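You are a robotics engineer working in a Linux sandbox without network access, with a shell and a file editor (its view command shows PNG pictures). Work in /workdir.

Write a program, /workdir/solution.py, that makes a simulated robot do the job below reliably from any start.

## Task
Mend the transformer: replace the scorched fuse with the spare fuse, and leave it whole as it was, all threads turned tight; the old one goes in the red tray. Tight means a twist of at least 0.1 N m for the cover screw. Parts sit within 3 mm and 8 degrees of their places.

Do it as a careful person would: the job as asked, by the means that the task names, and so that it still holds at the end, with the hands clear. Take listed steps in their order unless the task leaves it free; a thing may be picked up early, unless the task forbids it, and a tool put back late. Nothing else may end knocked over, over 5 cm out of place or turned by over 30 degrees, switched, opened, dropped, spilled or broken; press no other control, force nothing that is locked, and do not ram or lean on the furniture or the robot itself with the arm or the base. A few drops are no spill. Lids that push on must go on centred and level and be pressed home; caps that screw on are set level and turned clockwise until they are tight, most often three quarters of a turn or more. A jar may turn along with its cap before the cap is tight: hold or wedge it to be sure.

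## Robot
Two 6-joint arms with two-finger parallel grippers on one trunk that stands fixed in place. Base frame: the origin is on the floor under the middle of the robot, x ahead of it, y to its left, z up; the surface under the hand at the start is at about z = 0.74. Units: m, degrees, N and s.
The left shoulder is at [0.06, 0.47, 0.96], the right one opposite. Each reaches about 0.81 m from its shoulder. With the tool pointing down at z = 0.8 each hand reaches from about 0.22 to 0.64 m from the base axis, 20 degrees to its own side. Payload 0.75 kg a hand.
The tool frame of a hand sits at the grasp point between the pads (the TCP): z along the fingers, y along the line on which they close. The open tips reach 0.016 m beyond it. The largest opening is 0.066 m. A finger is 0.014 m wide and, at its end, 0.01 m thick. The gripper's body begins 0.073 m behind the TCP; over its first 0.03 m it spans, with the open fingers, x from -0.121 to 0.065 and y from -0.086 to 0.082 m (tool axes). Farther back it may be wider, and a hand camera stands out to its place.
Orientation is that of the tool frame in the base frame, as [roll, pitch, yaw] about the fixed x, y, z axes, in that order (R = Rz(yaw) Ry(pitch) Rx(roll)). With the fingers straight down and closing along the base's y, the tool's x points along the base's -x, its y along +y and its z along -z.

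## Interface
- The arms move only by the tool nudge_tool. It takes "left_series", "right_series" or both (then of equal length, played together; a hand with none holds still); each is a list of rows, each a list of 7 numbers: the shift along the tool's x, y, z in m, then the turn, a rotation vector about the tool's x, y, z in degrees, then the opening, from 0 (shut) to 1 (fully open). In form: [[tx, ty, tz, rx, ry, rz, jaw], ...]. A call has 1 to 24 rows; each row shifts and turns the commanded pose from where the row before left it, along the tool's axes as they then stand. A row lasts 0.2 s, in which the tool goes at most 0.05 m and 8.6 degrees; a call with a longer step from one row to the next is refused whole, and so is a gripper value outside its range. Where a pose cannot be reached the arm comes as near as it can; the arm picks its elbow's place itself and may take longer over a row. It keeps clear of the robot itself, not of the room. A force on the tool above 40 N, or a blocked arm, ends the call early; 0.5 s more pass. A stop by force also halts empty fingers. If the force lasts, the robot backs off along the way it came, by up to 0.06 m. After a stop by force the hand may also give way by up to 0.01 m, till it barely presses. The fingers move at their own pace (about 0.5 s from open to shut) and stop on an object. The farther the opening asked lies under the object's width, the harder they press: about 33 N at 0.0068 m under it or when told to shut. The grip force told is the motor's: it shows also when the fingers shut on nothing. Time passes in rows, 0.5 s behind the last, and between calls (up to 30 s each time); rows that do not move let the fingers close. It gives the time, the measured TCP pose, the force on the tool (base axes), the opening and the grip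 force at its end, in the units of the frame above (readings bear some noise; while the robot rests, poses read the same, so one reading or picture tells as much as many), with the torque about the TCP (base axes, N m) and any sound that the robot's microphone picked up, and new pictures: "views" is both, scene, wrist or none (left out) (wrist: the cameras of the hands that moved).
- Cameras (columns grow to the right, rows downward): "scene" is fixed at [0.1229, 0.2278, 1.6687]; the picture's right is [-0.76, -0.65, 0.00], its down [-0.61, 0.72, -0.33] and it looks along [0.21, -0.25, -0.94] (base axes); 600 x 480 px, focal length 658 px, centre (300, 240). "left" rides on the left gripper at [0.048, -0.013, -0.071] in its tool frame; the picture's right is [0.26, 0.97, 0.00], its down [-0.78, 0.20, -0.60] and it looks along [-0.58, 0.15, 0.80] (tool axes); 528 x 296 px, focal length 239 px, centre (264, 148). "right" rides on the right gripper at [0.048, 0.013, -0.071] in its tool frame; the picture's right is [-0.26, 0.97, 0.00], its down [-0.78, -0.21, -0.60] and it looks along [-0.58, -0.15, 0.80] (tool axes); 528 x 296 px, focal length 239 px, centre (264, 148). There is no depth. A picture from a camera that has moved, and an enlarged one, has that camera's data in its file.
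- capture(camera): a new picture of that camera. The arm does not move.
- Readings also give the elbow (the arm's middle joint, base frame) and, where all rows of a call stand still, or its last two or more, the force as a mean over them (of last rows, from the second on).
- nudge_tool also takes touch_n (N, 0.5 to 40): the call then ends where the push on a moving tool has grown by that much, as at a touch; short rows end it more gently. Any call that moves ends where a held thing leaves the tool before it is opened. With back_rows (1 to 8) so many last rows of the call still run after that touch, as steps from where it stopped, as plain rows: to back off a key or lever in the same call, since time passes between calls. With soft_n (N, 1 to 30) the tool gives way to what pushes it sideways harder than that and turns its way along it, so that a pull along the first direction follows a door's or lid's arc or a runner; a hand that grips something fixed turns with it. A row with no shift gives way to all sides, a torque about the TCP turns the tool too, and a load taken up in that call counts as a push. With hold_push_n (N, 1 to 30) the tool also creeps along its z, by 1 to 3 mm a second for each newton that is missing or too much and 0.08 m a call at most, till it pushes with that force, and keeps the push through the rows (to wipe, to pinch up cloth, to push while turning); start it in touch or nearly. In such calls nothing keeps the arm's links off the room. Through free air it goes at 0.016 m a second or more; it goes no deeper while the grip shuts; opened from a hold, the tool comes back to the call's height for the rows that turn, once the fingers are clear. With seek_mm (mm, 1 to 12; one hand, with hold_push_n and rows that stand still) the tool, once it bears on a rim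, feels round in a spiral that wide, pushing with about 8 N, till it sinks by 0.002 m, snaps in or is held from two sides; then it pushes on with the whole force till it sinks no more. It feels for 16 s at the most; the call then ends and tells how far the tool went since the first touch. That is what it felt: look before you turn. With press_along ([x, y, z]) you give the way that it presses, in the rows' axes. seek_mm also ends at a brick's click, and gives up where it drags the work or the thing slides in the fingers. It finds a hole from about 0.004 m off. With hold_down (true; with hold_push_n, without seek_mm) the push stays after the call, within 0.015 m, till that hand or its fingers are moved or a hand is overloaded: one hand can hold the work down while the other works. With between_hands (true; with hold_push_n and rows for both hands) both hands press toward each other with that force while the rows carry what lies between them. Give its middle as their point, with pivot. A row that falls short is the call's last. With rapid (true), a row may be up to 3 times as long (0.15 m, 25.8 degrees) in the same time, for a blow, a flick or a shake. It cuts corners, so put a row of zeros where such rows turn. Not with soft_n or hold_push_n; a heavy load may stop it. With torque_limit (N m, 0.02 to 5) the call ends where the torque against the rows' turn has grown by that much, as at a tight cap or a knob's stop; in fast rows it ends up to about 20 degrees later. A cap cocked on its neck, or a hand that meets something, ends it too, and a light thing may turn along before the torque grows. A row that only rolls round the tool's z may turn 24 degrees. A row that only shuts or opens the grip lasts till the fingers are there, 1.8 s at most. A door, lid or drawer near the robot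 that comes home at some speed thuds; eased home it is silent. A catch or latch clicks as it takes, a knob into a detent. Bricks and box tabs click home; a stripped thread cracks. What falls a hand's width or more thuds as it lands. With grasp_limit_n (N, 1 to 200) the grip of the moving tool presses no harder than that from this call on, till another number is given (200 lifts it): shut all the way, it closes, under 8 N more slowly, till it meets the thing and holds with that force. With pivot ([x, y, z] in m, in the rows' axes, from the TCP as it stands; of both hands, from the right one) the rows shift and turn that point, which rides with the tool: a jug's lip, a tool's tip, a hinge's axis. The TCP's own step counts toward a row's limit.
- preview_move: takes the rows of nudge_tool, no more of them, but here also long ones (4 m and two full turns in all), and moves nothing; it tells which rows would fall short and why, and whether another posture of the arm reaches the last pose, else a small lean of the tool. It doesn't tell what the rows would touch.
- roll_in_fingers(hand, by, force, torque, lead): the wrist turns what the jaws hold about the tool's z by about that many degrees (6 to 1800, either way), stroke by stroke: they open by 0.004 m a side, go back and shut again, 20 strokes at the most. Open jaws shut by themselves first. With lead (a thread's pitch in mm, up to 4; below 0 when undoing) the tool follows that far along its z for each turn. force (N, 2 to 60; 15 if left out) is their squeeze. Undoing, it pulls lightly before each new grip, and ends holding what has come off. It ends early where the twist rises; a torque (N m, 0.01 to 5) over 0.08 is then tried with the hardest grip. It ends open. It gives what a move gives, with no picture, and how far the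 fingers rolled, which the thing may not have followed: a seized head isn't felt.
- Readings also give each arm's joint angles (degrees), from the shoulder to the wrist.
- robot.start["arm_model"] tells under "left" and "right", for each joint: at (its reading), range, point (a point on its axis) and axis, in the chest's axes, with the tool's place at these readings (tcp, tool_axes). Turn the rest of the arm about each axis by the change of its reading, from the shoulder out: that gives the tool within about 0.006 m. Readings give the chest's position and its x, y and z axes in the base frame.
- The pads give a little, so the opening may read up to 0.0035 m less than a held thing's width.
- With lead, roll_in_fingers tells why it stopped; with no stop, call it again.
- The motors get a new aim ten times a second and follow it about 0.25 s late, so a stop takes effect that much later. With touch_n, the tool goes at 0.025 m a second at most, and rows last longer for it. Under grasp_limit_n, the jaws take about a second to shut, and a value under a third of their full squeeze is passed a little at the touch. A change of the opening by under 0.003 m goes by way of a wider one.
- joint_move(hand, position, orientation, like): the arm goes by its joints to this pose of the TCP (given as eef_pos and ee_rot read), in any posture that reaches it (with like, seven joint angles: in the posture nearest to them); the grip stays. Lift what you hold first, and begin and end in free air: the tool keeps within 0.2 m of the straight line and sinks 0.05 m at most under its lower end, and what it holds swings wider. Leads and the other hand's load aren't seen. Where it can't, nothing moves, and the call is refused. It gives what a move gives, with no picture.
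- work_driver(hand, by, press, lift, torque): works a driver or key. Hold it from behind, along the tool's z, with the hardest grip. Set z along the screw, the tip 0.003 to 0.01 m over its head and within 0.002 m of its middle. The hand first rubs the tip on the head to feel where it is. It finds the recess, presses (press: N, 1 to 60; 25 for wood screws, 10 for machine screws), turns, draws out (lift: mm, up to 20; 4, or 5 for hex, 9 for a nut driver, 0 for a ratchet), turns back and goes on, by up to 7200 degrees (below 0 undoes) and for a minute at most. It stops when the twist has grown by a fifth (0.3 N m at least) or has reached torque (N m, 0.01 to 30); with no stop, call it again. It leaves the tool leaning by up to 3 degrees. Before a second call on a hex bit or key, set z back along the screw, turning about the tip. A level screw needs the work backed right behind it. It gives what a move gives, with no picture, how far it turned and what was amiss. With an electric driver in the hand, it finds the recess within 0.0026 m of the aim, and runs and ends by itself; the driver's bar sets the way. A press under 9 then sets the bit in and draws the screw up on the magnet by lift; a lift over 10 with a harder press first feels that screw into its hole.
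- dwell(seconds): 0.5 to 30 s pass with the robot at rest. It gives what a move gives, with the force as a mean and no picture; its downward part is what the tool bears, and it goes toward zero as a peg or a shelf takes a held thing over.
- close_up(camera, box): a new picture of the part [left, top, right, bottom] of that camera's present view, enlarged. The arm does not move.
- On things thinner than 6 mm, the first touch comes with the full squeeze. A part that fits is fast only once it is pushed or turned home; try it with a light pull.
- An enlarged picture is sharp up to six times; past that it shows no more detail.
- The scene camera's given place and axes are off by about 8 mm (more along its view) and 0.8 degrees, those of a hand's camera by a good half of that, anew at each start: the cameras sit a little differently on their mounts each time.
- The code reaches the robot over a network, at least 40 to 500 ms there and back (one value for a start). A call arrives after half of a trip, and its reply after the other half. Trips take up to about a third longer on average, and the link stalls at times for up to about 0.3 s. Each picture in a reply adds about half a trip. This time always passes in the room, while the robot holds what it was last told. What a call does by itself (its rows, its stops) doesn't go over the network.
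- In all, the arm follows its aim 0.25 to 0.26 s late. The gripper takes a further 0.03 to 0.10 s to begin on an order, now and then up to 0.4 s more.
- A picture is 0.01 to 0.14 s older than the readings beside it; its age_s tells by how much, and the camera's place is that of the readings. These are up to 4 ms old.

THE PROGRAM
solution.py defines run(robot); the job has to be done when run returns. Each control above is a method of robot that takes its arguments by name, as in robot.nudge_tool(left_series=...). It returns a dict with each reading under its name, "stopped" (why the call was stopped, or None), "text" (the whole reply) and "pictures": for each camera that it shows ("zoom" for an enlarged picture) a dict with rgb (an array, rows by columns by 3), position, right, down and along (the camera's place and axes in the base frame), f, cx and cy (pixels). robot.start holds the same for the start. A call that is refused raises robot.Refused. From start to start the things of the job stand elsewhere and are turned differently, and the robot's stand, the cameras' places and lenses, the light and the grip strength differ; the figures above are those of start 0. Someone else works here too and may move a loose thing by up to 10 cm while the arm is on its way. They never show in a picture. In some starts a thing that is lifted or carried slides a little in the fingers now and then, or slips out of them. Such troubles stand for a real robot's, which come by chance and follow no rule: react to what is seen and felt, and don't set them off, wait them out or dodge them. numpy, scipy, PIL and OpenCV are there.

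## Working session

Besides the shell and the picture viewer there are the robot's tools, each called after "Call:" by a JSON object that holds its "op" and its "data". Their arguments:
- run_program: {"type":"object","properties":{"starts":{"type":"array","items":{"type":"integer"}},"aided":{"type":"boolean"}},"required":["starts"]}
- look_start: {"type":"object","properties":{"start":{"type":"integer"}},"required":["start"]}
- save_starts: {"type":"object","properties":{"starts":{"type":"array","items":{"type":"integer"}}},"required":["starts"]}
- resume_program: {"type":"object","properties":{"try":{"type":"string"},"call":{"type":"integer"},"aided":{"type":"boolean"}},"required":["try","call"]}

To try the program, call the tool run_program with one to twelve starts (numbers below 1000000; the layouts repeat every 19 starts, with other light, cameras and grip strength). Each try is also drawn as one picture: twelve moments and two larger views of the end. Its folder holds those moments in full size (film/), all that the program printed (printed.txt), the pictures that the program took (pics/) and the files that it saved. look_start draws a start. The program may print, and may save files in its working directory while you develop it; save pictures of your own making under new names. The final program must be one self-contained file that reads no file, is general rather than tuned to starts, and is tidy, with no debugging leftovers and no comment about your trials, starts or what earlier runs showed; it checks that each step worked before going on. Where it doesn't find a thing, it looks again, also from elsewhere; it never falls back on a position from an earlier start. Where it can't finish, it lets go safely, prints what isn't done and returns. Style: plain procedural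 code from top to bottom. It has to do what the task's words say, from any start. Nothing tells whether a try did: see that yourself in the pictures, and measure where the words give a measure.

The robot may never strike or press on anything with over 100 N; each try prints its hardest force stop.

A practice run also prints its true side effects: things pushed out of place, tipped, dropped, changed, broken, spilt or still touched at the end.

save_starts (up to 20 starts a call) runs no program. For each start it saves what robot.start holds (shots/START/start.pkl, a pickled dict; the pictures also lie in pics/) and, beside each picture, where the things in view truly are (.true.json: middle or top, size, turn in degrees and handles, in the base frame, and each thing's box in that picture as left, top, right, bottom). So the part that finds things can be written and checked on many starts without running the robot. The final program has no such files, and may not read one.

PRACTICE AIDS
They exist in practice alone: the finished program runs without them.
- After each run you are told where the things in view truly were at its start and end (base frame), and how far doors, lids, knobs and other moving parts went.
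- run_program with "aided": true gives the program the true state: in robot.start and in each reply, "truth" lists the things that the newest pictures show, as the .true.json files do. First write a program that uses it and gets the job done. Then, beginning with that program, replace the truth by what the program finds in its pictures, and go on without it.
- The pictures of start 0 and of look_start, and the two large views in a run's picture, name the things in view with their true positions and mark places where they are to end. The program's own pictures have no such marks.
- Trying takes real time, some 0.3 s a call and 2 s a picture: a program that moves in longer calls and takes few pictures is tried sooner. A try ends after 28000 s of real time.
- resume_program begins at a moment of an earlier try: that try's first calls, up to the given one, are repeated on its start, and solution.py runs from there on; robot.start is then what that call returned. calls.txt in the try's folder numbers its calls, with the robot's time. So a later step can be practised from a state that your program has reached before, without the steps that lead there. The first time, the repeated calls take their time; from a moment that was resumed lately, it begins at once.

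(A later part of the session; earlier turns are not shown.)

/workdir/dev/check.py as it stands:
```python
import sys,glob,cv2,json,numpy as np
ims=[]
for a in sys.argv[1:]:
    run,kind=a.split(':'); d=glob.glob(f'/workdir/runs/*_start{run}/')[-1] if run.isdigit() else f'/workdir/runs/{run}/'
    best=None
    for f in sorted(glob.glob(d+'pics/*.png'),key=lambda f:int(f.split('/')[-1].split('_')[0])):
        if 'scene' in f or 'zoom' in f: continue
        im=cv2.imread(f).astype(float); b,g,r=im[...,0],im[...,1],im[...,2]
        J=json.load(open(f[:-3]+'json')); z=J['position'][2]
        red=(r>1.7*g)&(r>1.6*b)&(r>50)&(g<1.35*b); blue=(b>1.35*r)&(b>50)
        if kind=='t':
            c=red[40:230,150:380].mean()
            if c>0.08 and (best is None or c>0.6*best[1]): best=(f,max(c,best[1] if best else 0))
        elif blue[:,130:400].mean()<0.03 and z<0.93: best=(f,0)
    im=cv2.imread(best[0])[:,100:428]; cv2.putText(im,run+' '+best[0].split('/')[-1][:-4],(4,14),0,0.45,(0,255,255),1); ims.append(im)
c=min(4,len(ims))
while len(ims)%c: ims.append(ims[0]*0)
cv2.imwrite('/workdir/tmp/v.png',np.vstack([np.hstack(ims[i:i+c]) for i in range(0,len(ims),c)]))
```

Call:
{"op": "run_program", "data": {"starts": [171,172,173,174,175,176,177,178,179,180,181,182]}}

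```text
start 171: the program ran to its end; ended at 692 s after 419 calls; force stops 0; side effects: none; picture: runs/070_start171/film.png
truly, at the start (base frame, m): transformer base middle [0.259, -0.012, 0.768], turned -103.0 degrees; blue transformer cover middle [0.262, 0.002, 0.772], turned -103.0 degrees; cover screw middle [0.262, 0.002, 0.796], turned -103.0 degrees; red tray top [0.369, -0.012, 0.744], turned 95.0 degrees; orange screwdriver middle [0.416, -0.214, 0.85], turned -70.0 degrees; wooden tool stand middle [0.414, -0.21, 0.773], turned -65.0 degrees; red tray middle [0.369, -0.012, 0.752], turned 95.0 degrees; wooden fuse rest middle [0.214, 0.198, 0.751], turned -86.0 degrees; transformer leaflet middle [0.616, 0.048, 0.873], turned -91.0 degrees
truly, at the end (base frame, m): transformer base middle [0.254, -0.008, 0.768], turned -103.0 degrees; blue transformer cover middle [0.257, 0.006, 0.772], turned -103.0 degrees; cover screw middle [0.257, 0.006, 0.796], turned -31.0 degrees; scorched fuse middle [0.37, -0.017, 0.749], turned -29.0 degrees; red tray top [0.369, -0.012, 0.744], turned 95.0 degrees; orange screwdriver middle [0.416, -0.214, 0.85], turned -70.0 degrees; wooden fuse rest middle [0.247, 0.198, 0.751], turned -85.0 degrees; wooden tool stand middle [0.414, -0.21, 0.773], turned -65.0 degrees

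start 172: the program ran to its end; ended at 904 s after 488 calls; force stops 0; side effects: none; picture: runs/070_start172/film.png
truly, at the start (base frame, m): transformer base middle [0.313, -0.034, 0.768], turned -12.0 degrees; blue transformer cover middle [0.299, -0.031, 0.772], turned -12.0 degrees; spare fuse middle [0.318, 0.114, 0.764], turned -97.0 degrees; cover screw middle [0.299, -0.031, 0.796], turned -12.0 degrees; red tray top [0.44, 0.13, 0.744], turned -90.0 degrees; orange screwdriver middle [0.471, -0.287, 0.85], turned -90.0 degrees; wooden fuse rest middle [0.317, 0.096, 0.751], turned -97.0 degrees; wooden tool stand middle [0.471, -0.282, 0.773], turned -84.0 degrees; red tray middle [0.44, 0.13, 0.752], turned -90.0 degrees; transformer leaflet middle [0.701, -0.036, 0.873], turned -82.0 degrees
truly, at the end (base frame, m): transformer base middle [0.319, -0.022, 0.768], turned -22.0 degrees; blue transformer cover middle [0.306, -0.017, 0.772], turned -22.0 degrees; spare fuse middle [0.341, -0.031, 0.772], turned 158.0 degrees; cover screw middle [0.306, -0.017, 0.796], turned 90.0 degrees; scorched fuse middle [0.441, 0.121, 0.749], turned 62.0 degrees; red tray top [0.44, 0.13, 0.744], turned -90.0 degrees; orange screwdriver middle [0.471, -0.287, 0.85], turned -90.0 degrees; wooden tool stand middle [0.471, -0.282, 0.773], turned -84.0 degrees; wooden fuse rest middle [0.316, 0.097, 0.751], turned -95.0 degrees; red tray middle [0.44, 0.13, 0.752], turned -90.0 degrees
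fit_spare: the fingers missed the spare fuse

start 173: the program ran to its end; ended at 966 s after 560 calls; force stops 0; side effects: none; picture: runs/070_start173/film.png
truly, at the start (base frame, m): transformer base middle [0.3, -0.183, 0.768], turned -86.0 degrees; blue transformer cover middle [0.299, -0.169, 0.772], turned -86.0 degrees; spare fuse middle [0.225, 0.092, 0.764], turned -90.0 degrees; cover screw middle [0.299, -0.169, 0.796], turned -86.0 degrees; red tray top [0.357, -0.023, 0.744], turned -18.0 degrees; red tray middle [0.357, -0.023, 0.752], turned -18.0 degrees; orange screwdriver middle [0.432, -0.26, 0.85], turned -77.0 degrees; wooden fuse rest middle [0.225, 0.074, 0.751], turned -90.0 degrees; wooden tool stand middle [0.431, -0.255, 0.773], turned -71.0 degrees; transformer leaflet middle [0.662, -0.046, 0.873], turned -88.0 degrees
truly, at the end (base frame, m): transformer base middle [0.303, -0.184, 0.768], turned -88.0 degrees; blue transformer cover middle [0.302, -0.171, 0.772], turned -88.0 degrees; spare fuse middle [0.304, -0.207, 0.772], turned -88.0 degrees; cover screw middle [0.303, -0.17, 0.796], turned 25.0 degrees; scorched fuse middle [0.354, -0.023, 0.749], turned -126.0 degrees; red tray top [0.357, -0.023, 0.744], turned -18.0 degrees; orange screwdriver middle [0.432, -0.26, 0.85], turned -77.0 degrees; wooden tool stand middle [0.431, -0.255, 0.773], turned -71.0 degrees; wooden fuse rest middle [0.245, 0.075, 0.751], turned -90.0 degrees; cream cord switch middle [0.42, 0.6, 0.748], turned -20.0 degrees

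start 174: the program ran to its end; ended at 761 s after 430 calls; force stops 0; side effects: none; picture: runs/070_start174/film.png
truly, at the start (base frame, m): transformer base middle [0.349, -0.131, 0.768], turned -126.0 degrees; blue transformer cover middle [0.357, -0.12, 0.772], turned -126.0 degrees; spare fuse middle [0.291, 0.144, 0.764], turned -82.0 degrees; cover screw middle [0.357, -0.12, 0.796], turned -126.0 degrees; red tray top [0.392, 0.099, 0.744], turned -173.0 degrees; orange screwdriver middle [0.461, -0.312, 0.85], turned -128.0 degrees; wooden fuse rest middle [0.294, 0.127, 0.751], turned -82.0 degrees; red tray middle [0.392, 0.099, 0.752], turned -173.0 degrees; wooden tool stand middle [0.465, -0.307, 0.773], turned -122.0 degrees; transformer leaflet middle [0.66, -0.127, 0.873], turned -97.0 degrees
truly, at the end (base frame, m): transformer base middle [0.342, -0.133, 0.768], turned -128.0 degrees; blue transformer cover middle [0.352, -0.122, 0.772], turned -128.0 degrees; spare fuse middle [0.328, -0.152, 0.772], turned -128.0 degrees; cover screw middle [0.351, -0.122, 0.796], turned -27.0 degrees; scorched fuse middle [0.403, 0.094, 0.749], turned -121.0 degrees; red tray top [0.392, 0.099, 0.744], turned -173.0 degrees; orange screwdriver middle [0.461, -0.312, 0.85], turned -128.0 degrees; wooden tool stand middle [0.465, -0.307, 0.773], turned -122.0 degrees; wooden fuse rest middle [0.294, 0.126, 0.751], turned -82.0 degrees; red tray middle [0.392, 0.099, 0.752], turned -173.0 degrees; cream cord switch middle [0.47, 0.6, 0.748], turned -20.0 degrees

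start 175: the program ran to its end; ended at 755 s after 444 calls; force stops 0; side effects: none; picture: runs/070_start175/film.png
truly, at the start (base frame, m): transformer base middle [0.333, -0.075, 0.768], turned -119.0 degrees; blue transformer cover middle [0.34, -0.063, 0.772], turned -119.0 degrees; spare fuse middle [0.277, 0.166, 0.764], turned -92.0 degrees; cover screw middle [0.34, -0.063, 0.796], turned -119.0 degrees; red tray top [0.44, 0.13, 0.744], turned -90.0 degrees; orange screwdriver middle [0.452, -0.318, 0.85], turned -123.0 degrees; wooden tool stand middle [0.455, -0.314, 0.773], turned -117.0 degrees; wooden fuse rest middle [0.277, 0.148, 0.751], turned -92.0 degrees; red tray middle [0.44, 0.13, 0.752], turned -90.0 degrees; transformer leaflet middle [0.71, -0.021, 0.873], turned -105.0 degrees
truly, at the end (base frame, m): transformer base middle [0.33, -0.064, 0.768], turned -124.0 degrees; blue transformer cover middle [0.338, -0.053, 0.772], turned -124.0 degrees; spare fuse middle [0.318, -0.083, 0.772], turned 56.0 degrees; cover screw middle [0.338, -0.053, 0.796], turned 55.0 degrees; scorched fuse middle [0.459, 0.119, 0.749], turned -127.0 degrees; red tray top [0.44, 0.13, 0.744], turned -90.0 degrees; orange screwdriver middle [0.452, -0.318, 0.85], turned -123.0 degrees; wooden tool stand middle [0.455, -0.314, 0.773], turned -117.0 degrees; wooden fuse rest middle [0.277, 0.148, 0.751], turned -92.0 degrees; red tray middle [0.44, 0.13, 0.752], turned -90.0 degrees

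start 176: the program ran to its end; ended at 755 s after 464 calls; force stops 0; side effects: none; picture: runs/070_start176/film.png
truly, at the start (base frame, m): transformer base middle [0.529, -0.142, 0.768], turned -79.0 degrees; blue transformer cover middle [0.526, -0.128, 0.772], turned -79.0 degrees; spare fuse middle [0.369, 0.029, 0.764], turned -69.0 degrees; cover screw middle [0.526, -0.128, 0.796], turned -79.0 degrees; red tray top [0.54, 0.08, 0.744], turned -90.0 degrees; wooden fuse rest middle [0.376, 0.013, 0.751], turned -69.0 degrees; orange screwdriver middle [0.43, -0.324, 0.85], turned -134.0 degrees; red tray middle [0.54, 0.08, 0.752], turned -90.0 degrees; wooden tool stand middle [0.433, -0.32, 0.773], turned -128.0 degrees
truly, at the end (base frame, m): transformer base middle [0.53, -0.144, 0.768], turned -83.0 degrees; blue transformer cover middle [0.529, -0.131, 0.772], turned -83.0 degrees; cover screw middle [0.528, -0.13, 0.796], turned -13.0 degrees; scorched fuse middle [0.541, 0.073, 0.749], turned -38.0 degrees; red tray top [0.54, 0.08, 0.744], turned -90.0 degrees; orange screwdriver middle [0.43, -0.324, 0.85], turned -134.0 degrees; wooden tool stand middle [0.433, -0.32, 0.773], turned -128.0 degrees
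open_transformer: the cover slipped out of the fingers

start 177: the program ran to its end; ended at 870 s after 529 calls; force stops 0; side effects: none; picture: runs/070_start177/film.png
truly, at the start (base frame, m): transformer base middle [0.356, -0.281, 0.768], turned -75.0 degrees; blue transformer cover middle [0.353, -0.268, 0.772], turned -75.0 degrees; spare fuse middle [0.402, 0.047, 0.764], turned -105.0 degrees; cover screw middle [0.353, -0.268, 0.796], turned -75.0 degrees; red tray top [0.451, -0.096, 0.744], turned -19.0 degrees; orange screwdriver middle [0.506, -0.328, 0.85], turned -71.0 degrees; brown mailer right inner wall middle [0.395, 0.581, 0.741], turned to 0.0 degrees (shut 90.0, open 0.0); cream cord switch middle [0.52, 0.5, 0.748], turned -20.0 degrees; brown mailer right wall top middle [0.395, 0.62, 0.741], turned to 0.0 degrees (shut 90.0, open 0.0); wooden tool stand middle [0.504, -0.323, 0.773], turned -65.0 degrees; brown mailer right outer wall middle [0.395, 0.66, 0.741], turned to -0.0 degrees (shut 90.0, open 0.0); porcelain connector block middle [0.61, 0.54, 0.748], turned -98.0 degrees; brown mailer right back ear middle [0.492, 0.672, 0.741], turned to 0.0 degrees (shut 90.0, open 0.0); brown mailer right front ear middle [0.298, 0.672, 0.741], turned to -0.0 degrees (shut 90.0, open 0.0); brown mailer right lid wing middle [0.59, 0.681, 0.741], turned to 0.0 degrees (shut 90.0, open 0.0); red tray middle [0.451, -0.096, 0.752], turned -19.0 degrees
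truly, at the end (base frame, m): transformer base middle [0.361, -0.28, 0.768], turned -80.0 degrees; blue transformer cover middle [0.358, -0.266, 0.772], turned -80.0 degrees; spare fuse middle [0.364, -0.302, 0.772], turned -80.0 degrees; cover screw middle [0.358, -0.266, 0.796], turned 41.0 degrees; scorched fuse middle [0.45, -0.096, 0.749], turned -137.0 degrees; red tray top [0.451, -0.096, 0.744], turned -19.0 degrees; orange screwdriver middle [0.506, -0.328, 0.85], turned -71.0 degrees; wooden tool stand middle [0.504, -0.323, 0.773], turned -65.0 degrees; brown mailer right inner wall middle [0.395, 0.581, 0.741], turned to 0.0 degrees (shut 90.0, open 0.0); brown mailer right wall top middle [0.395, 0.62, 0.741], turned to 0.0 degrees (shut 90.0, open 0.0); cream cord switch middle [0.52, 0.5, 0.748], turned -20.0 degrees; brown mailer right front ear middle [0.298, 0.672, 0.741], turned to -0.0 degrees (shut 90.0, open 0.0); red tray middle [0.451, -0.096, 0.752], turned -19.0 degrees
truly, parts that move: brown mailer right inner wall turns from 90 (shut) to 0 (open) degrees: 0 at the start, 0 to 0 on the way, 0 at the end; brown mailer right wall top turns from 90 (shut) to 0 (open) degrees: 0 at the start, 0 to 0 on the way, 0 at the end; brown mailer right outer wall turns from 90 (shut) to 0 (open) degrees: -0 at the start, -0 to -0 on the way, -0 at the end; brown mailer right back ear turns from 90 (shut) to 0 (open) degrees: 0 at the start, 0 to 0 on the way, 0 at the end; brown mailer right front ear turns from 90 (shut) to 0 (open) degrees: -0 at the start, -0 to -0 on the way, -0 at the end; brown mailer right lid wing turns from 90 (shut) to 0 (open) degrees: 0 at the start, 0 to 0 on the way, 0 at the end

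start 178: the program ran to its end; ended at 696 s after 421 calls; force stops 0; side effects: none; picture: runs/070_start178/film.png
truly, at the start (base frame, m): transformer base middle [0.514, -0.155, 0.768], turned -154.0 degrees; blue transformer cover middle [0.526, -0.149, 0.772], turned -154.0 degrees; spare fuse middle [0.437, 0.012, 0.764], turned -83.0 degrees; cover screw middle [0.526, -0.149, 0.796], turned -154.0 degrees; red tray top [0.54, 0.03, 0.744], turned -90.0 degrees; orange screwdriver middle [0.41, -0.33, 0.85], turned -101.0 degrees; wooden fuse rest middle [0.44, -0.005, 0.751], turned -83.0 degrees; wooden tool stand middle [0.411, -0.325, 0.773], turned -95.0 degrees; red tray middle [0.54, 0.03, 0.752], turned -90.0 degrees
truly, at the end (base frame, m): transformer base middle [0.505, -0.15, 0.768], turned -163.0 degrees; blue transformer cover middle [0.519, -0.146, 0.772], turned -163.0 degrees; spare fuse middle [0.482, -0.157, 0.772], turned -163.0 degrees; cover screw middle [0.518, -0.145, 0.796], turned -81.0 degrees; scorched fuse middle [0.542, 0.039, 0.749], turned -132.0 degrees; red tray top [0.54, 0.03, 0.744], turned -90.0 degrees; orange screwdriver middle [0.41, -0.33, 0.85], turned -101.0 degrees; wooden tool stand middle [0.411, -0.325, 0.773], turned -95.0 degrees
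truly, parts that move: brown mailer right inner wall turns from 90 (shut) to 0 (open) degrees: 0 at the start, 0 to 0 on the way, 0 at the end

start 179: the program ran to its end; ended at 725 s after 420 calls; force stops 0; side effects: none; picture: runs/070_start179/film.png
truly, at the start (base frame, m): transformer base middle [0.295, -0.054, 0.768], turned -95.0 degrees; blue transformer cover middle [0.296, -0.04, 0.772], turned -95.0 degrees; spare fuse middle [0.425, 0.104, 0.764], turned -76.0 degrees; cover screw middle [0.296, -0.04, 0.796], turned -95.0 degrees; red tray top [0.412, -0.072, 0.744], turned 70.0 degrees; orange screwdriver middle [0.376, -0.316, 0.85], turned -84.0 degrees; wooden tool stand middle [0.375, -0.311, 0.773], turned -78.0 degrees; red tray middle [0.412, -0.072, 0.752], turned 70.0 degrees; wooden fuse rest middle [0.43, 0.087, 0.751], turned -76.0 degrees; transformer leaflet middle [0.74, -0.047, 0.873], turned -85.0 degrees
truly, at the end (base frame, m): transformer base middle [0.294, -0.05, 0.768], turned -101.0 degrees; blue transformer cover middle [0.296, -0.037, 0.772], turned -101.0 degrees; spare fuse middle [0.289, -0.074, 0.772], turned -101.0 degrees; cover screw middle [0.296, -0.037, 0.796], turned -12.0 degrees; scorched fuse middle [0.417, -0.068, 0.749], turned -131.0 degrees; red tray top [0.412, -0.072, 0.744], turned 70.0 degrees; orange screwdriver middle [0.376, -0.316, 0.85], turned -84.0 degrees; wooden tool stand middle [0.375, -0.311, 0.773], turned -78.0 degrees; wooden fuse rest middle [0.429, 0.087, 0.751], turned -76.0 degrees

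start 180: the program ran to its end; ended at 721 s after 416 calls; force stops 0; side effects: none; picture: runs/070_start180/film.png
truly, at the start (base frame, m): transformer base middle [0.314, -0.186, 0.768], turned -79.0 degrees; blue transformer cover middle [0.312, -0.172, 0.772], turned -79.0 degrees; spare fuse middle [0.265, 0.098, 0.764], turned -105.0 degrees; cover screw middle [0.312, -0.172, 0.796], turned -79.0 degrees; red tray top [0.404, 0.005, 0.744], turned -35.0 degrees; orange screwdriver middle [0.291, -0.383, 0.85], turned -68.0 degrees; red tray middle [0.404, 0.005, 0.752], turned -35.0 degrees; wooden fuse rest middle [0.261, 0.08, 0.751], turned -105.0 degrees; wooden tool stand middle [0.289, -0.378, 0.773], turned -62.0 degrees; transformer leaflet middle [0.659, -0.128, 0.873], turned -82.0 degrees
truly, at the end (base frame, m): transformer base middle [0.314, -0.189, 0.768], turned -80.0 degrees; blue transformer cover middle [0.311, -0.176, 0.772], turned -80.0 degrees; spare fuse middle [0.318, -0.211, 0.772], turned -80.0 degrees; cover screw middle [0.311, -0.175, 0.796], turned 7.0 degrees; scorched fuse middle [0.409, 0.011, 0.749], turned -124.0 degrees; red tray top [0.404, 0.005, 0.744], turned -35.0 degrees; orange screwdriver middle [0.291, -0.383, 0.85], turned -68.0 degrees; wooden tool stand middle [0.289, -0.378, 0.773], turned -62.0 degrees; wooden fuse rest middle [0.262, 0.08, 0.751], turned -107.0 degrees

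start 181: the program ran to its end; ended at 681 s after 425 calls; force stops 0; side effects: none; picture: runs/070_start181/film.png
truly, at the start (base frame, m): transformer base middle [0.283, -0.21, 0.768], turned -112.0 degrees; blue transformer cover middle [0.288, -0.197, 0.772], turned -112.0 degrees; spare fuse middle [0.244, -0.001, 0.764], turned -100.0 degrees; cover screw middle [0.288, -0.197, 0.796], turned -112.0 degrees; red tray top [0.347, -0.044, 0.744], turned -88.0 degrees; orange screwdriver middle [0.295, -0.407, 0.85], turned -113.0 degrees; wooden fuse rest middle [0.242, -0.019, 0.751], turned -100.0 degrees; red tray middle [0.347, -0.044, 0.752], turned -88.0 degrees; wooden tool stand middle [0.297, -0.402, 0.773], turned -107.0 degrees; transformer leaflet middle [0.599, -0.066, 0.873], turned -98.0 degrees
truly, at the end (base frame, m): transformer base middle [0.282, -0.209, 0.768], turned -116.0 degrees; blue transformer cover middle [0.288, -0.197, 0.772], turned -116.0 degrees; spare fuse middle [0.272, -0.229, 0.772], turned -116.0 degrees; cover screw middle [0.288, -0.196, 0.796], turned -47.0 degrees; scorched fuse middle [0.351, -0.044, 0.749], turned -125.0 degrees; red tray top [0.347, -0.044, 0.744], turned -88.0 degrees; orange screwdriver middle [0.295, -0.407, 0.85], turned -113.0 degrees; wooden tool stand middle [0.297, -0.402, 0.773], turned -107.0 degrees; cream cord switch middle [0.42, 0.55, 0.748], turned -20.0 degrees; brown mailer right inner wall middle [0.295, 0.631, 0.741], turned to 0.0 degrees (shut 90.0, open 0.0); brown mailer right wall top middle [0.295, 0.67, 0.741], turned to 0.0 degrees (shut 90.0, open 0.0)
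truly, parts that move: brown mailer right inner wall turns from 90 (shut) to 0 (open) degrees: 0 at the start, 0 to 0 on the way, 0 at the end; brown mailer right wall top turns from 90 (shut) to 0 (open) degrees: 0 at the start, 0 to 0 on the way, 0 at the end

start 182: the program ran to its end; ended at 765 s after 431 calls; force stops 0; side effects: none; picture: runs/070_start182/film.png
truly, at the start (base frame, m): transformer base middle [0.451, -0.101, 0.768], turned -116.0 degrees; blue transformer cover middle [0.457, -0.089, 0.772], turned -116.0 degrees; spare fuse middle [0.34, 0.084, 0.764], turned -98.0 degrees; cover screw middle [0.457, -0.089, 0.796], turned -116.0 degrees; red tray top [0.321, -0.056, 0.744], turned 91.0 degrees; orange screwdriver middle [0.464, -0.275, 0.85], turned -129.0 degrees; wooden fuse rest middle [0.339, 0.066, 0.751], turned -98.0 degrees; red tray middle [0.321, -0.056, 0.752], turned 91.0 degrees; wooden tool stand middle [0.467, -0.271, 0.773], turned -123.0 degrees; transformer leaflet middle [0.695, -0.025, 0.873], turned -73.0 degrees
truly, at the end (base frame, m): transformer base middle [0.449, -0.101, 0.768], turned -121.0 degrees; blue transformer cover middle [0.457, -0.09, 0.772], turned -121.0 degrees; spare fuse middle [0.438, -0.12, 0.772], turned -121.0 degrees; cover screw middle [0.457, -0.089, 0.796], turned -30.0 degrees; red tray top [0.321, -0.056, 0.744], turned 91.0 degrees; orange screwdriver middle [0.464, -0.275, 0.85], turned -129.0 degrees; wooden tool stand middle [0.467, -0.271, 0.773], turned -123.0 degrees; wooden fuse rest middle [0.337, 0.067, 0.751], turned -98.0 degrees; red tray middle [0.321, -0.056, 0.752], turned 91.0 degrees
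fit_spare: the spare fuse is not held by its middle
```

```bash
cd /workdir && python3 dev/check.py 171:b 176:b 182:t
```

```text
(no output)
```

View /workdir/tmp/v.png

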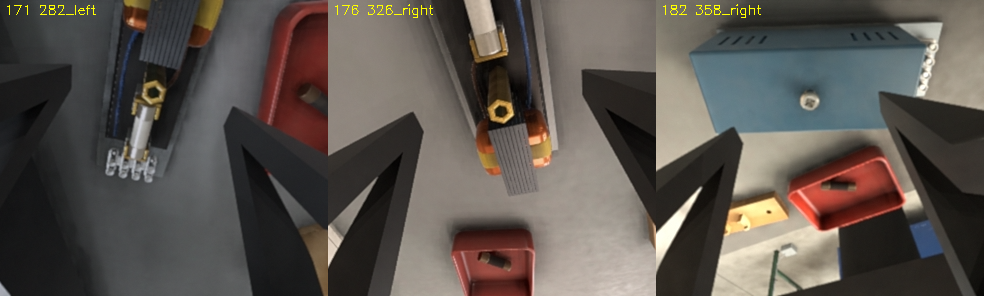

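Call:
{"op": "run_program", "data": {"starts": [183,184,185,186,187,188,189,5003,20417,77310,301288,912345]}}

```text
start 183: the program ran to its end; ended at 826 s after 515 calls; force stops 1, the hardest at 40 N; side effects: none; picture: runs/071_start183/film.png
truly, at the start (base frame, m): transformer base middle [0.242, -0.225, 0.768], turned -82.0 degrees; blue transformer cover middle [0.24, -0.211, 0.772], turned -82.0 degrees; spare fuse middle [0.319, 0.141, 0.764], turned -111.0 degrees; red tray top [0.351, -0.036, 0.744], turned -117.0 degrees; orange screwdriver middle [0.404, -0.3, 0.85], turned -73.0 degrees; red tray middle [0.351, -0.036, 0.752], turned -117.0 degrees; wooden fuse rest middle [0.313, 0.124, 0.751], turned -111.0 degrees; wooden tool stand middle [0.402, -0.295, 0.773], turned -67.0 degrees; transformer leaflet middle [0.609, -0.085, 0.873], turned -93.0 degrees
truly, at the end (base frame, m): transformer base middle [0.247, -0.205, 0.768], turned -85.0 degrees; blue transformer cover middle [0.246, -0.191, 0.772], turned -85.0 degrees; spare fuse middle [0.25, -0.227, 0.772], turned 95.0 degrees; cover screw middle [0.246, -0.191, 0.796], turned 93.0 degrees; scorched fuse middle [0.353, -0.027, 0.749], turned -128.0 degrees; red tray top [0.351, -0.036, 0.744], turned -117.0 degrees; orange screwdriver middle [0.404, -0.3, 0.85], turned -73.0 degrees; wooden tool stand middle [0.402, -0.295, 0.773], turned -67.0 degrees; wooden fuse rest middle [0.314, 0.124, 0.751], turned -111.0 degrees

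start 184: the program ran to its end; ended at 745 s after 434 calls; force stops 1, the hardest at 40 N; side effects: none; picture: runs/071_start184/film.png
truly, at the start (base frame, m): transformer base middle [0.284, -0.315, 0.768], turned -72.0 degrees; blue transformer cover middle [0.279, -0.302, 0.772], turned -72.0 degrees; spare fuse middle [0.224, -0.074, 0.764], turned -97.0 degrees; cover screw middle [0.279, -0.302, 0.796], turned -72.0 degrees; red tray top [0.44, -0.02, 0.744], turned -90.0 degrees; red tray middle [0.44, -0.02, 0.752], turned -90.0 degrees; orange screwdriver middle [0.445, -0.488, 0.85], turned -122.0 degrees; wooden fuse rest middle [0.223, -0.092, 0.751], turned -97.0 degrees; wooden tool stand middle [0.448, -0.483, 0.773], turned -116.0 degrees; transformer leaflet middle [0.649, -0.125, 0.873], turned -77.0 degrees
truly, at the end (base frame, m): transformer base middle [0.283, -0.321, 0.768], turned -80.0 degrees; blue transformer cover middle [0.28, -0.307, 0.772], turned -80.0 degrees; spare fuse middle [0.287, -0.344, 0.772], turned -80.0 degrees; cover screw middle [0.281, -0.307, 0.796], turned -2.0 degrees; scorched fuse middle [0.445, -0.012, 0.749], turned -128.0 degrees; red tray top [0.44, -0.02, 0.744], turned -90.0 degrees; orange screwdriver middle [0.445, -0.488, 0.85], turned -122.0 degrees; wooden tool stand middle [0.448, -0.483, 0.773], turned -116.0 degrees; brown mailer right inner wall middle [0.345, 0.581, 0.741], turned to 0.0 degrees (shut 90.0, open 0.0); wooden fuse rest middle [0.254, -0.09, 0.751], turned -98.0 degrees; brown mailer right wall top middle [0.345, 0.62, 0.741], turned to 0.0 degrees (shut 90.0, open 0.0); brown mailer right front ear middle [0.248, 0.672, 0.741], turned to -0.0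 degrees (shut 90.0, open 0.0); brown mailer right outer wall middle [0.345, 0.66, 0.741], turned to -0.0 degrees (shut 90.0, open 0.0)
truly, parts that move: brown mailer right inner wall turns from 90 (shut) to 0 (open) degrees: 0 at the start, 0 to 0 on the way, 0 at the end; brown mailer right wall top turns from 90 (shut) to 0 (open) degrees: 0 at the start, 0 to 0 on the way, 0 at the end; brown mailer right front ear turns from 90 (shut) to 0 (open) degrees: -0 at the start, -0 to -0 on the way, -0 at the end; brown mailer right outer wall turns from 90 (shut) to 0 (open) degrees: -0 at the start, -0 to -0 on the way, -0 at the end

start 185: the program ran to its end; ended at 722 s after 384 calls; force stops 0; side effects: none; picture: runs/071_start185/film.png
truly, at the start (base frame, m): transformer base middle [0.408, -0.093, 0.768], turned -114.0 degrees; blue transformer cover middle [0.414, -0.08, 0.772], turned -114.0 degrees; spare fuse middle [0.403, 0.129, 0.764], turned -84.0 degrees; cover screw middle [0.414, -0.08, 0.796], turned -114.0 degrees; red tray top [0.274, 0.178, 0.744], turned -1.0 degrees; red tray middle [0.274, 0.178, 0.752], turned -1.0 degrees; wooden fuse rest middle [0.406, 0.111, 0.751], turned -84.0 degrees; orange screwdriver middle [0.43, -0.301, 0.85], turned -122.0 degrees; wooden tool stand middle [0.433, -0.296, 0.773], turned -116.0 degrees; transformer leaflet middle [0.674, -0.037, 0.873], turned -109.0 degrees
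truly, at the end (base frame, m): transformer base middle [0.401, -0.105, 0.768], turned -115.0 degrees; blue transformer cover middle [0.407, -0.093, 0.772], turned -115.0 degrees; spare fuse middle [0.39, -0.126, 0.772], turned -115.0 degrees; cover screw middle [0.407, -0.092, 0.796], turned -13.0 degrees; scorched fuse middle [0.304, 0.174, 0.749], turned -173.0 degrees; red tray top [0.274, 0.178, 0.744], turned -1.0 degrees; orange screwdriver middle [0.43, -0.301, 0.85], turned -122.0 degrees; wooden tool stand middle [0.433, -0.296, 0.773], turned -116.0 degrees; red tray middle [0.274, 0.178, 0.752], turned -1.0 degrees; wooden fuse rest middle [0.405, 0.112, 0.751], turned -84.0 degrees; cream cord switch middle [0.47, 0.6, 0.748], turned -20.0 degrees

start 186: the program ran to its end; ended at 986 s after 481 calls; force stops 0; side effects: none; picture: runs/071_start186/film.png
truly, at the start (base frame, m): transformer base middle [0.338, -0.156, 0.768], turned -155.0 degrees; blue transformer cover middle [0.351, -0.15, 0.772], turned -155.0 degrees; spare fuse middle [0.23, 0.092, 0.764], turned -98.0 degrees; cover screw middle [0.351, -0.15, 0.796], turned -155.0 degrees; red tray top [0.37, -0.002, 0.744], turned 7.0 degrees; orange screwdriver middle [0.39, -0.296, 0.85], turned -127.0 degrees; red tray middle [0.37, -0.002, 0.752], turned 7.0 degrees; wooden tool stand middle [0.393, -0.292, 0.773], turned -121.0 degrees; wooden fuse rest middle [0.228, 0.074, 0.751], turned -98.0 degrees; transformer leaflet middle [0.585, -0.172, 0.873], turned -83.0 degrees
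truly, at the end (base frame, m): transformer base middle [0.338, -0.146, 0.768], turned -159.0 degrees; blue transformer cover middle [0.352, -0.141, 0.772], turned -159.0 degrees; spare fuse middle [0.318, -0.154, 0.772], turned -159.0 degrees; cover screw middle [0.351, -0.141, 0.796], turned -93.0 degrees; scorched fuse middle [0.372, 0.001, 0.749], turned -121.0 degrees; red tray top [0.37, -0.002, 0.744], turned 7.0 degrees; orange screwdriver middle [0.39, -0.296, 0.85], turned -127.0 degrees; wooden tool stand middle [0.393, -0.292, 0.773], turned -121.0 degrees; wooden fuse rest middle [0.231, 0.074, 0.751], turned -99.0 degrees; transformer leaflet middle [0.585, -0.172, 0.873], turned -83.0 degrees
truly, parts that move: brown mailer right inner wall turns from 90 (shut) to 0 (open) degrees: 0 at the start, 0 to 0 on the way, 0 at the end

start 187: the program ran to its end; ended at 727 s after 445 calls; force stops 1, the hardest at 40 N; side effects: none; picture: runs/071_start187/film.png
truly, at the start (base frame, m): transformer base middle [0.228, -0.049, 0.768], turned -83.0 degrees; blue transformer cover middle [0.226, -0.036, 0.772], turned -83.0 degrees; spare fuse middle [0.382, 0.23, 0.764], turned -110.0 degrees; cover screw middle [0.226, -0.036, 0.796], turned -83.0 degrees; red tray top [0.371, 0.047, 0.744], turned -148.0 degrees; orange screwdriver middle [0.299, -0.253, 0.85], turned -77.0 degrees; wooden tool stand middle [0.298, -0.248, 0.773], turned -71.0 degrees; wooden fuse rest middle [0.376, 0.213, 0.751], turned -110.0 degrees; red tray middle [0.371, 0.047, 0.752], turned -148.0 degrees; transformer leaflet middle [0.602, 0.091, 0.873], turned -96.0 degrees
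truly, at the end (base frame, m): transformer base middle [0.23, -0.052, 0.768], turned -80.0 degrees; blue transformer cover middle [0.228, -0.038, 0.772], turned -80.0 degrees; cover screw middle [0.228, -0.039, 0.796], turned 10.0 degrees; scorched fuse middle [0.375, 0.045, 0.749], turned -55.0 degrees; red tray top [0.371, 0.047, 0.744], turned -148.0 degrees; orange screwdriver middle [0.299, -0.253, 0.85], turned -77.0 degrees; wooden tool stand middle [0.298, -0.248, 0.773], turned -71.0 degrees; wooden fuse rest middle [0.374, 0.214, 0.751], turned -109.0 degrees

start 188: the program ran to its end; ended at 772 s after 420 calls; force stops 1, the hardest at 40 N; side effects: none; picture: runs/071_start188/film.png
truly, at the start (base frame, m): transformer base middle [0.27, -0.075, 0.768], turned -117.0 degrees; blue transformer cover middle [0.276, -0.062, 0.772], turned -117.0 degrees; spare fuse middle [0.239, 0.098, 0.764], turned -83.0 degrees; cover screw middle [0.276, -0.062, 0.796], turned -117.0 degrees; red tray top [0.338, 0.14, 0.744], turned -108.0 degrees; orange screwdriver middle [0.281, -0.327, 0.85], turned -64.0 degrees; red tray middle [0.338, 0.14, 0.752], turned -108.0 degrees; wooden fuse rest middle [0.242, 0.081, 0.751], turned -83.0 degrees; wooden tool stand middle [0.279, -0.323, 0.773], turned -58.0 degrees; transformer leaflet middle [0.619, -0.046, 0.873], turned -75.0 degrees
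truly, at the end (base frame, m): transformer base middle [0.27, -0.079, 0.768], turned -118.0 degrees; blue transformer cover middle [0.277, -0.067, 0.772], turned -118.0 degrees; spare fuse middle [0.259, -0.1, 0.772], turned -118.0 degrees; cover screw middle [0.276, -0.066, 0.796], turned -48.0 degrees; scorched fuse middle [0.353, 0.149, 0.749], turned -113.0 degrees; red tray top [0.338, 0.14, 0.744], turned -108.0 degrees; orange screwdriver middle [0.281, -0.327, 0.85], turned -64.0 degrees; wooden tool stand middle [0.279, -0.323, 0.773], turned -58.0 degrees; red tray middle [0.338, 0.14, 0.752], turned -108.0 degrees; wooden fuse rest middle [0.24, 0.081, 0.751], turned -82.0 degrees

start 189: the program ran to its end; ended at 818 s after 455 calls; force stops 0; side effects: none; picture: runs/071_start189/film.png
truly, at the start (base frame, m): transformer base middle [0.35, -0.175, 0.768], turned -81.0 degrees; blue transformer cover middle [0.348, -0.161, 0.772], turned -81.0 degrees; spare fuse middle [0.202, 0.078, 0.764], turned -53.0 degrees; cover screw middle [0.348, -0.161, 0.796], turned -81.0 degrees; red tray top [0.345, 0.021, 0.744], turned 81.0 degrees; orange screwdriver middle [0.339, -0.375, 0.85], turned -74.0 degrees; red tray middle [0.345, 0.021, 0.752], turned 81.0 degrees; wooden fuse rest middle [0.214, 0.064, 0.751], turned -53.0 degrees; wooden tool stand middle [0.337, -0.37, 0.773], turned -68.0 degrees; transformer leaflet middle [0.597, -0.15, 0.873], turned -98.0 degrees
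truly, at the end (base frame, m): transformer base middle [0.355, -0.172, 0.768], turned -82.0 degrees; blue transformer cover middle [0.354, -0.158, 0.772], turned -82.0 degrees; spare fuse middle [0.358, -0.194, 0.772], turned -82.0 degrees; cover screw middle [0.354, -0.158, 0.796], turned -13.0 degrees; scorched fuse middle [0.344, 0.026, 0.749], turned -125.0 degrees; red tray top [0.345, 0.021, 0.744], turned 81.0 degrees; orange screwdriver middle [0.339, -0.375, 0.85], turned -74.0 degrees; wooden tool stand middle [0.337, -0.37, 0.773], turned -68.0 degrees; cream cord switch middle [0.42, 0.55, 0.748], turned -20.0 degrees; brown mailer right inner wall middle [0.295, 0.631, 0.741], turned to 0.0 degrees (shut 90.0, open 0.0); brown mailer right wall top middle [0.295, 0.67, 0.741], turned to 0.0 degrees (shut 90.0, open 0.0); wooden fuse rest middle [0.247, 0.06, 0.751], turned -52.0 degrees
truly, parts that move: brown mailer right inner wall turns from 90 (shut) to 0 (open) degrees: 0 at the start, 0 to 0 on the way, 0 at the end; brown mailer right wall top turns from 90 (shut) to 0 (open) degrees: 0 at the start, 0 to 0 on the way, 0 at the end

start 5003: the program ran to its end; ended at 824 s after 533 calls; force stops 0; side effects: none; picture: runs/071_start5003/film.png
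truly, at the start (base frame, m): transformer base middle [0.356, -0.281, 0.768], turned -75.0 degrees; blue transformer cover middle [0.353, -0.268, 0.772], turned -75.0 degrees; spare fuse middle [0.402, 0.047, 0.764], turned -105.0 degrees; cover screw middle [0.353, -0.268, 0.796], turned -75.0 degrees; red tray top [0.451, -0.096, 0.744], turned -19.0 degrees; wooden fuse rest middle [0.398, 0.03, 0.751], turned -105.0 degrees; red tray middle [0.451, -0.096, 0.752], turned -19.0 degrees; orange screwdriver middle [0.506, -0.328, 0.85], turned -71.0 degrees; wooden tool stand middle [0.504, -0.323, 0.773], turned -65.0 degrees
truly, at the end (base frame, m): transformer base middle [0.358, -0.28, 0.768], turned -78.0 degrees; blue transformer cover middle [0.355, -0.267, 0.772], turned -78.0 degrees; spare fuse middle [0.363, -0.302, 0.772], turned -78.0 degrees; cover screw middle [0.355, -0.267, 0.796], turned 93.0 degrees; scorched fuse middle [0.454, -0.092, 0.749], turned -136.0 degrees; red tray top [0.451, -0.096, 0.744], turned -19.0 degrees; orange screwdriver middle [0.506, -0.328, 0.85], turned -71.0 degrees; wooden tool stand middle [0.504, -0.323, 0.773], turned -65.0 degrees; brown mailer right inner wall middle [0.395, 0.581, 0.741], turned to 0.0 degrees (shut 90.0, open 0.0); brown mailer right wall top middle [0.395, 0.62, 0.741], turned to 0.0 degrees (shut 90.0, open 0.0); cream cord switch middle [0.52, 0.5, 0.748], turned -20.0 degrees; brown mailer right front ear middle [0.298, 0.672, 0.741], turned to -0.0 degrees (shut 90.0, open 0.0); red tray middle [0.451, -0.096, 0.752], turned -19.0 degrees
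truly, parts that move: brown mailer right inner wall turns from 90 (shut) to 0 (open) degrees: 0 at the start, 0 to 0 on the way, 0 at the end; brown mailer right wall top turns from 90 (shut) to 0 (open) degrees: 0 at the start, 0 to 0 on the way, 0 at the end; brown mailer right front ear turns from 90 (shut) to 0 (open) degrees: -0 at the start, -0 to -0 on the way, -0 at the end

start 20417: the program ran to its end; ended at 1183 s after 666 calls; force stops 1, the hardest at 42 N; side effects: none; picture: runs/071_start20417/film.png
truly, at the start (base frame, m): transformer base middle [0.451, -0.101, 0.768], turned -116.0 degrees; blue transformer cover middle [0.457, -0.089, 0.772], turned -116.0 degrees; spare fuse middle [0.34, 0.084, 0.764], turned -98.0 degrees; cover screw middle [0.457, -0.089, 0.796], turned -116.0 degrees; scorched fuse middle [0.441, -0.122, 0.772], turned -116.0 degrees; red tray top [0.321, -0.056, 0.744], turned 91.0 degrees; orange screwdriver middle [0.464, -0.275, 0.85], turned -129.0 degrees; wooden tool stand middle [0.467, -0.271, 0.773], turned -123.0 degrees; red tray middle [0.321, -0.056, 0.752], turned 91.0 degrees; wooden fuse rest middle [0.339, 0.066, 0.751], turned -98.0 degrees; transformer leaflet middle [0.695, -0.025, 0.873], turned -73.0 degrees
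truly, at the end (base frame, m): transformer base middle [0.445, -0.107, 0.768], turned -117.0 degrees; blue transformer cover middle [0.318, -0.345, 0.767], turned -104.0 degrees; spare fuse middle [0.435, -0.127, 0.772], turned -117.0 degrees; cover screw middle [0.312, -0.355, 0.803], turned 113.0 degrees; scorched fuse middle [0.324, -0.029, 0.749], turned -118.0 degrees; red tray top [0.319, -0.008, 0.744], turned 87.0 degrees; orange screwdriver middle [0.464, -0.275, 0.85], turned -129.0 degrees; wooden tool stand middle [0.467, -0.271, 0.773], turned -123.0 degrees; wooden fuse rest middle [0.342, 0.092, 0.751], turned -92.0 degrees
open_transformer: the right arm was stopped on its way: stopped in row 11 (right hand): the held thing left the tool; the commanded pose is now the measured one
fit_spare: the spare is not where it was
close_transformer: the fingers missed the cover screw
close_transformer: the cover is not where it was
close_transformer: the cover is not where it was
close_transformer: the cover is not where it was
close_transformer: the cover is not where it was
close_transformer: the cover is not where it was
Not done: put the cover back; tighten the cover screw; leave the transformer facing as it did

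start 77310: the program ran to its end; ended at 738 s after 452 calls; force stops 0; side effects: none; picture: runs/071_start77310/film.png
truly, at the start (base frame, m): transformer base middle [0.35, -0.175, 0.768], turned -81.0 degrees; blue transformer cover middle [0.348, -0.161, 0.772], turned -81.0 degrees; spare fuse middle [0.202, 0.078, 0.764], turned -53.0 degrees; cover screw middle [0.348, -0.161, 0.796], turned -81.0 degrees; red tray top [0.345, 0.021, 0.744], turned 81.0 degrees; orange screwdriver middle [0.339, -0.375, 0.85], turned -74.0 degrees; wooden tool stand middle [0.337, -0.37, 0.773], turned -68.0 degrees; red tray middle [0.345, 0.021, 0.752], turned 81.0 degrees; wooden fuse rest middle [0.214, 0.064, 0.751], turned -53.0 degrees; transformer leaflet middle [0.597, -0.15, 0.873], turned -98.0 degrees
truly, at the end (base frame, m): transformer base middle [0.363, -0.166, 0.768], turned -82.0 degrees; blue transformer cover middle [0.362, -0.152, 0.772], turned -82.0 degrees; spare fuse middle [0.366, -0.189, 0.772], turned -82.0 degrees; cover screw middle [0.361, -0.153, 0.796], turned -6.0 degrees; scorched fuse middle [0.348, 0.027, 0.749], turned -126.0 degrees; red tray top [0.345, 0.021, 0.744], turned 81.0 degrees; orange screwdriver middle [0.339, -0.375, 0.85], turned -74.0 degrees; wooden tool stand middle [0.337, -0.37, 0.773], turned -68.0 degrees; cream cord switch middle [0.42, 0.55, 0.748], turned -20.0 degrees; wooden fuse rest middle [0.248, 0.06, 0.751], turned -53.0 degrees
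truly, parts that move: brown mailer right inner wall turns from 90 (shut) to 0 (open) degrees: 0 at the start, 0 to 0 on the way, 0 at the end; brown mailer right wall top turns from 90 (shut) to 0 (open) degrees: 0 at the start, 0 to 0 on the way, 0 at the end

start 301288: the program ran to its end; ended at 952 s after 513 calls; force stops 1, the hardest at 40 N; side effects: none; picture: runs/071_start301288/film.png
truly, at the start (base frame, m): transformer base middle [0.529, -0.142, 0.768], turned -79.0 degrees; blue transformer cover middle [0.526, -0.128, 0.772], turned -79.0 degrees; spare fuse middle [0.369, 0.029, 0.764], turned -69.0 degrees; cover screw middle [0.526, -0.128, 0.796], turned -79.0 degrees; red tray top [0.54, 0.08, 0.744], turned -90.0 degrees; orange screwdriver middle [0.43, -0.324, 0.85], turned -134.0 degrees; wooden tool stand middle [0.433, -0.32, 0.773], turned -128.0 degrees; wooden fuse rest middle [0.376, 0.013, 0.751], turned -69.0 degrees; red tray middle [0.54, 0.08, 0.752], turned -90.0 degrees
truly, at the end (base frame, m): transformer base middle [0.533, -0.136, 0.768], turned -85.0 degrees; blue transformer cover middle [0.531, -0.122, 0.772], turned -85.0 degrees; cover screw middle [0.531, -0.122, 0.796], turned -8.0 degrees; scorched fuse middle [0.535, 0.072, 0.749], turned 141.0 degrees; red tray top [0.54, 0.08, 0.744], turned -90.0 degrees; orange screwdriver middle [0.43, -0.324, 0.85], turned -134.0 degrees; wooden tool stand middle [0.433, -0.32, 0.773], turned -128.0 degrees
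close_transformer: the cover meets something on its way down

start 912345: the program ran to its end; ended at 720 s after 420 calls; force stops 0; side effects: none; picture: runs/071_start912345/film.png
truly, at the start (base frame, m): transformer base middle [0.349, -0.131, 0.768], turned -126.0 degrees; blue transformer cover middle [0.357, -0.12, 0.772], turned -126.0 degrees; spare fuse middle [0.291, 0.144, 0.764], turned -82.0 degrees; cover screw middle [0.357, -0.12, 0.796], turned -126.0 degrees; red tray top [0.392, 0.099, 0.744], turned -173.0 degrees; orange screwdriver middle [0.461, -0.312, 0.85], turned -128.0 degrees; red tray middle [0.392, 0.099, 0.752], turned -173.0 degrees; wooden fuse rest middle [0.294, 0.127, 0.751], turned -82.0 degrees; wooden tool stand middle [0.465, -0.307, 0.773], turned -122.0 degrees; transformer leaflet middle [0.66, -0.127, 0.873], turned -97.0 degrees
truly, at the end (base frame, m): transformer base middle [0.35, -0.125, 0.768], turned -128.0 degrees; blue transformer cover middle [0.359, -0.114, 0.772], turned -128.0 degrees; spare fuse middle [0.335, -0.144, 0.772], turned -128.0 degrees; cover screw middle [0.358, -0.114, 0.796], turned -45.0 degrees; scorched fuse middle [0.403, 0.113, 0.749], turned -119.0 degrees; red tray top [0.392, 0.099, 0.744], turned -173.0 degrees; orange screwdriver middle [0.461, -0.312, 0.85], turned -128.0 degrees; wooden tool stand middle [0.465, -0.307, 0.773], turned -122.0 degrees; wooden fuse rest middle [0.294, 0.126, 0.751], turned -82.0 degrees; red tray middle [0.392, 0.099, 0.752], turned -173.0 degrees; cream cord switch middle [0.47, 0.6, 0.748], turned -20.0 degrees
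```

```bash
cd /workdir && cmp solution.py tmp/solution_070.py && echo same && python3 dev/check.py 187:b 301288:b; ls runs/071_start20417; cat runs/071_start20417/printed.txt | tail -30
```

```text
same
calls.txt
film
film.png
pics
printed.txt
solution.py
open_transformer: the right arm was stopped on its way: stopped in row 11 (right hand): the held thing left the tool; the commanded pose is now the measured one
fit_spare: the spare is not where it was
close_transformer: the fingers missed the cover screw
close_transformer: the cover is not where it was
close_transformer: the cover is not where it was
close_transformer: the cover is not where it was
close_transformer: the cover is not where it was
close_transformer: the cover is not where it was
Not done: put the cover back; tighten the cover screw; leave the transformer facing as it did
```

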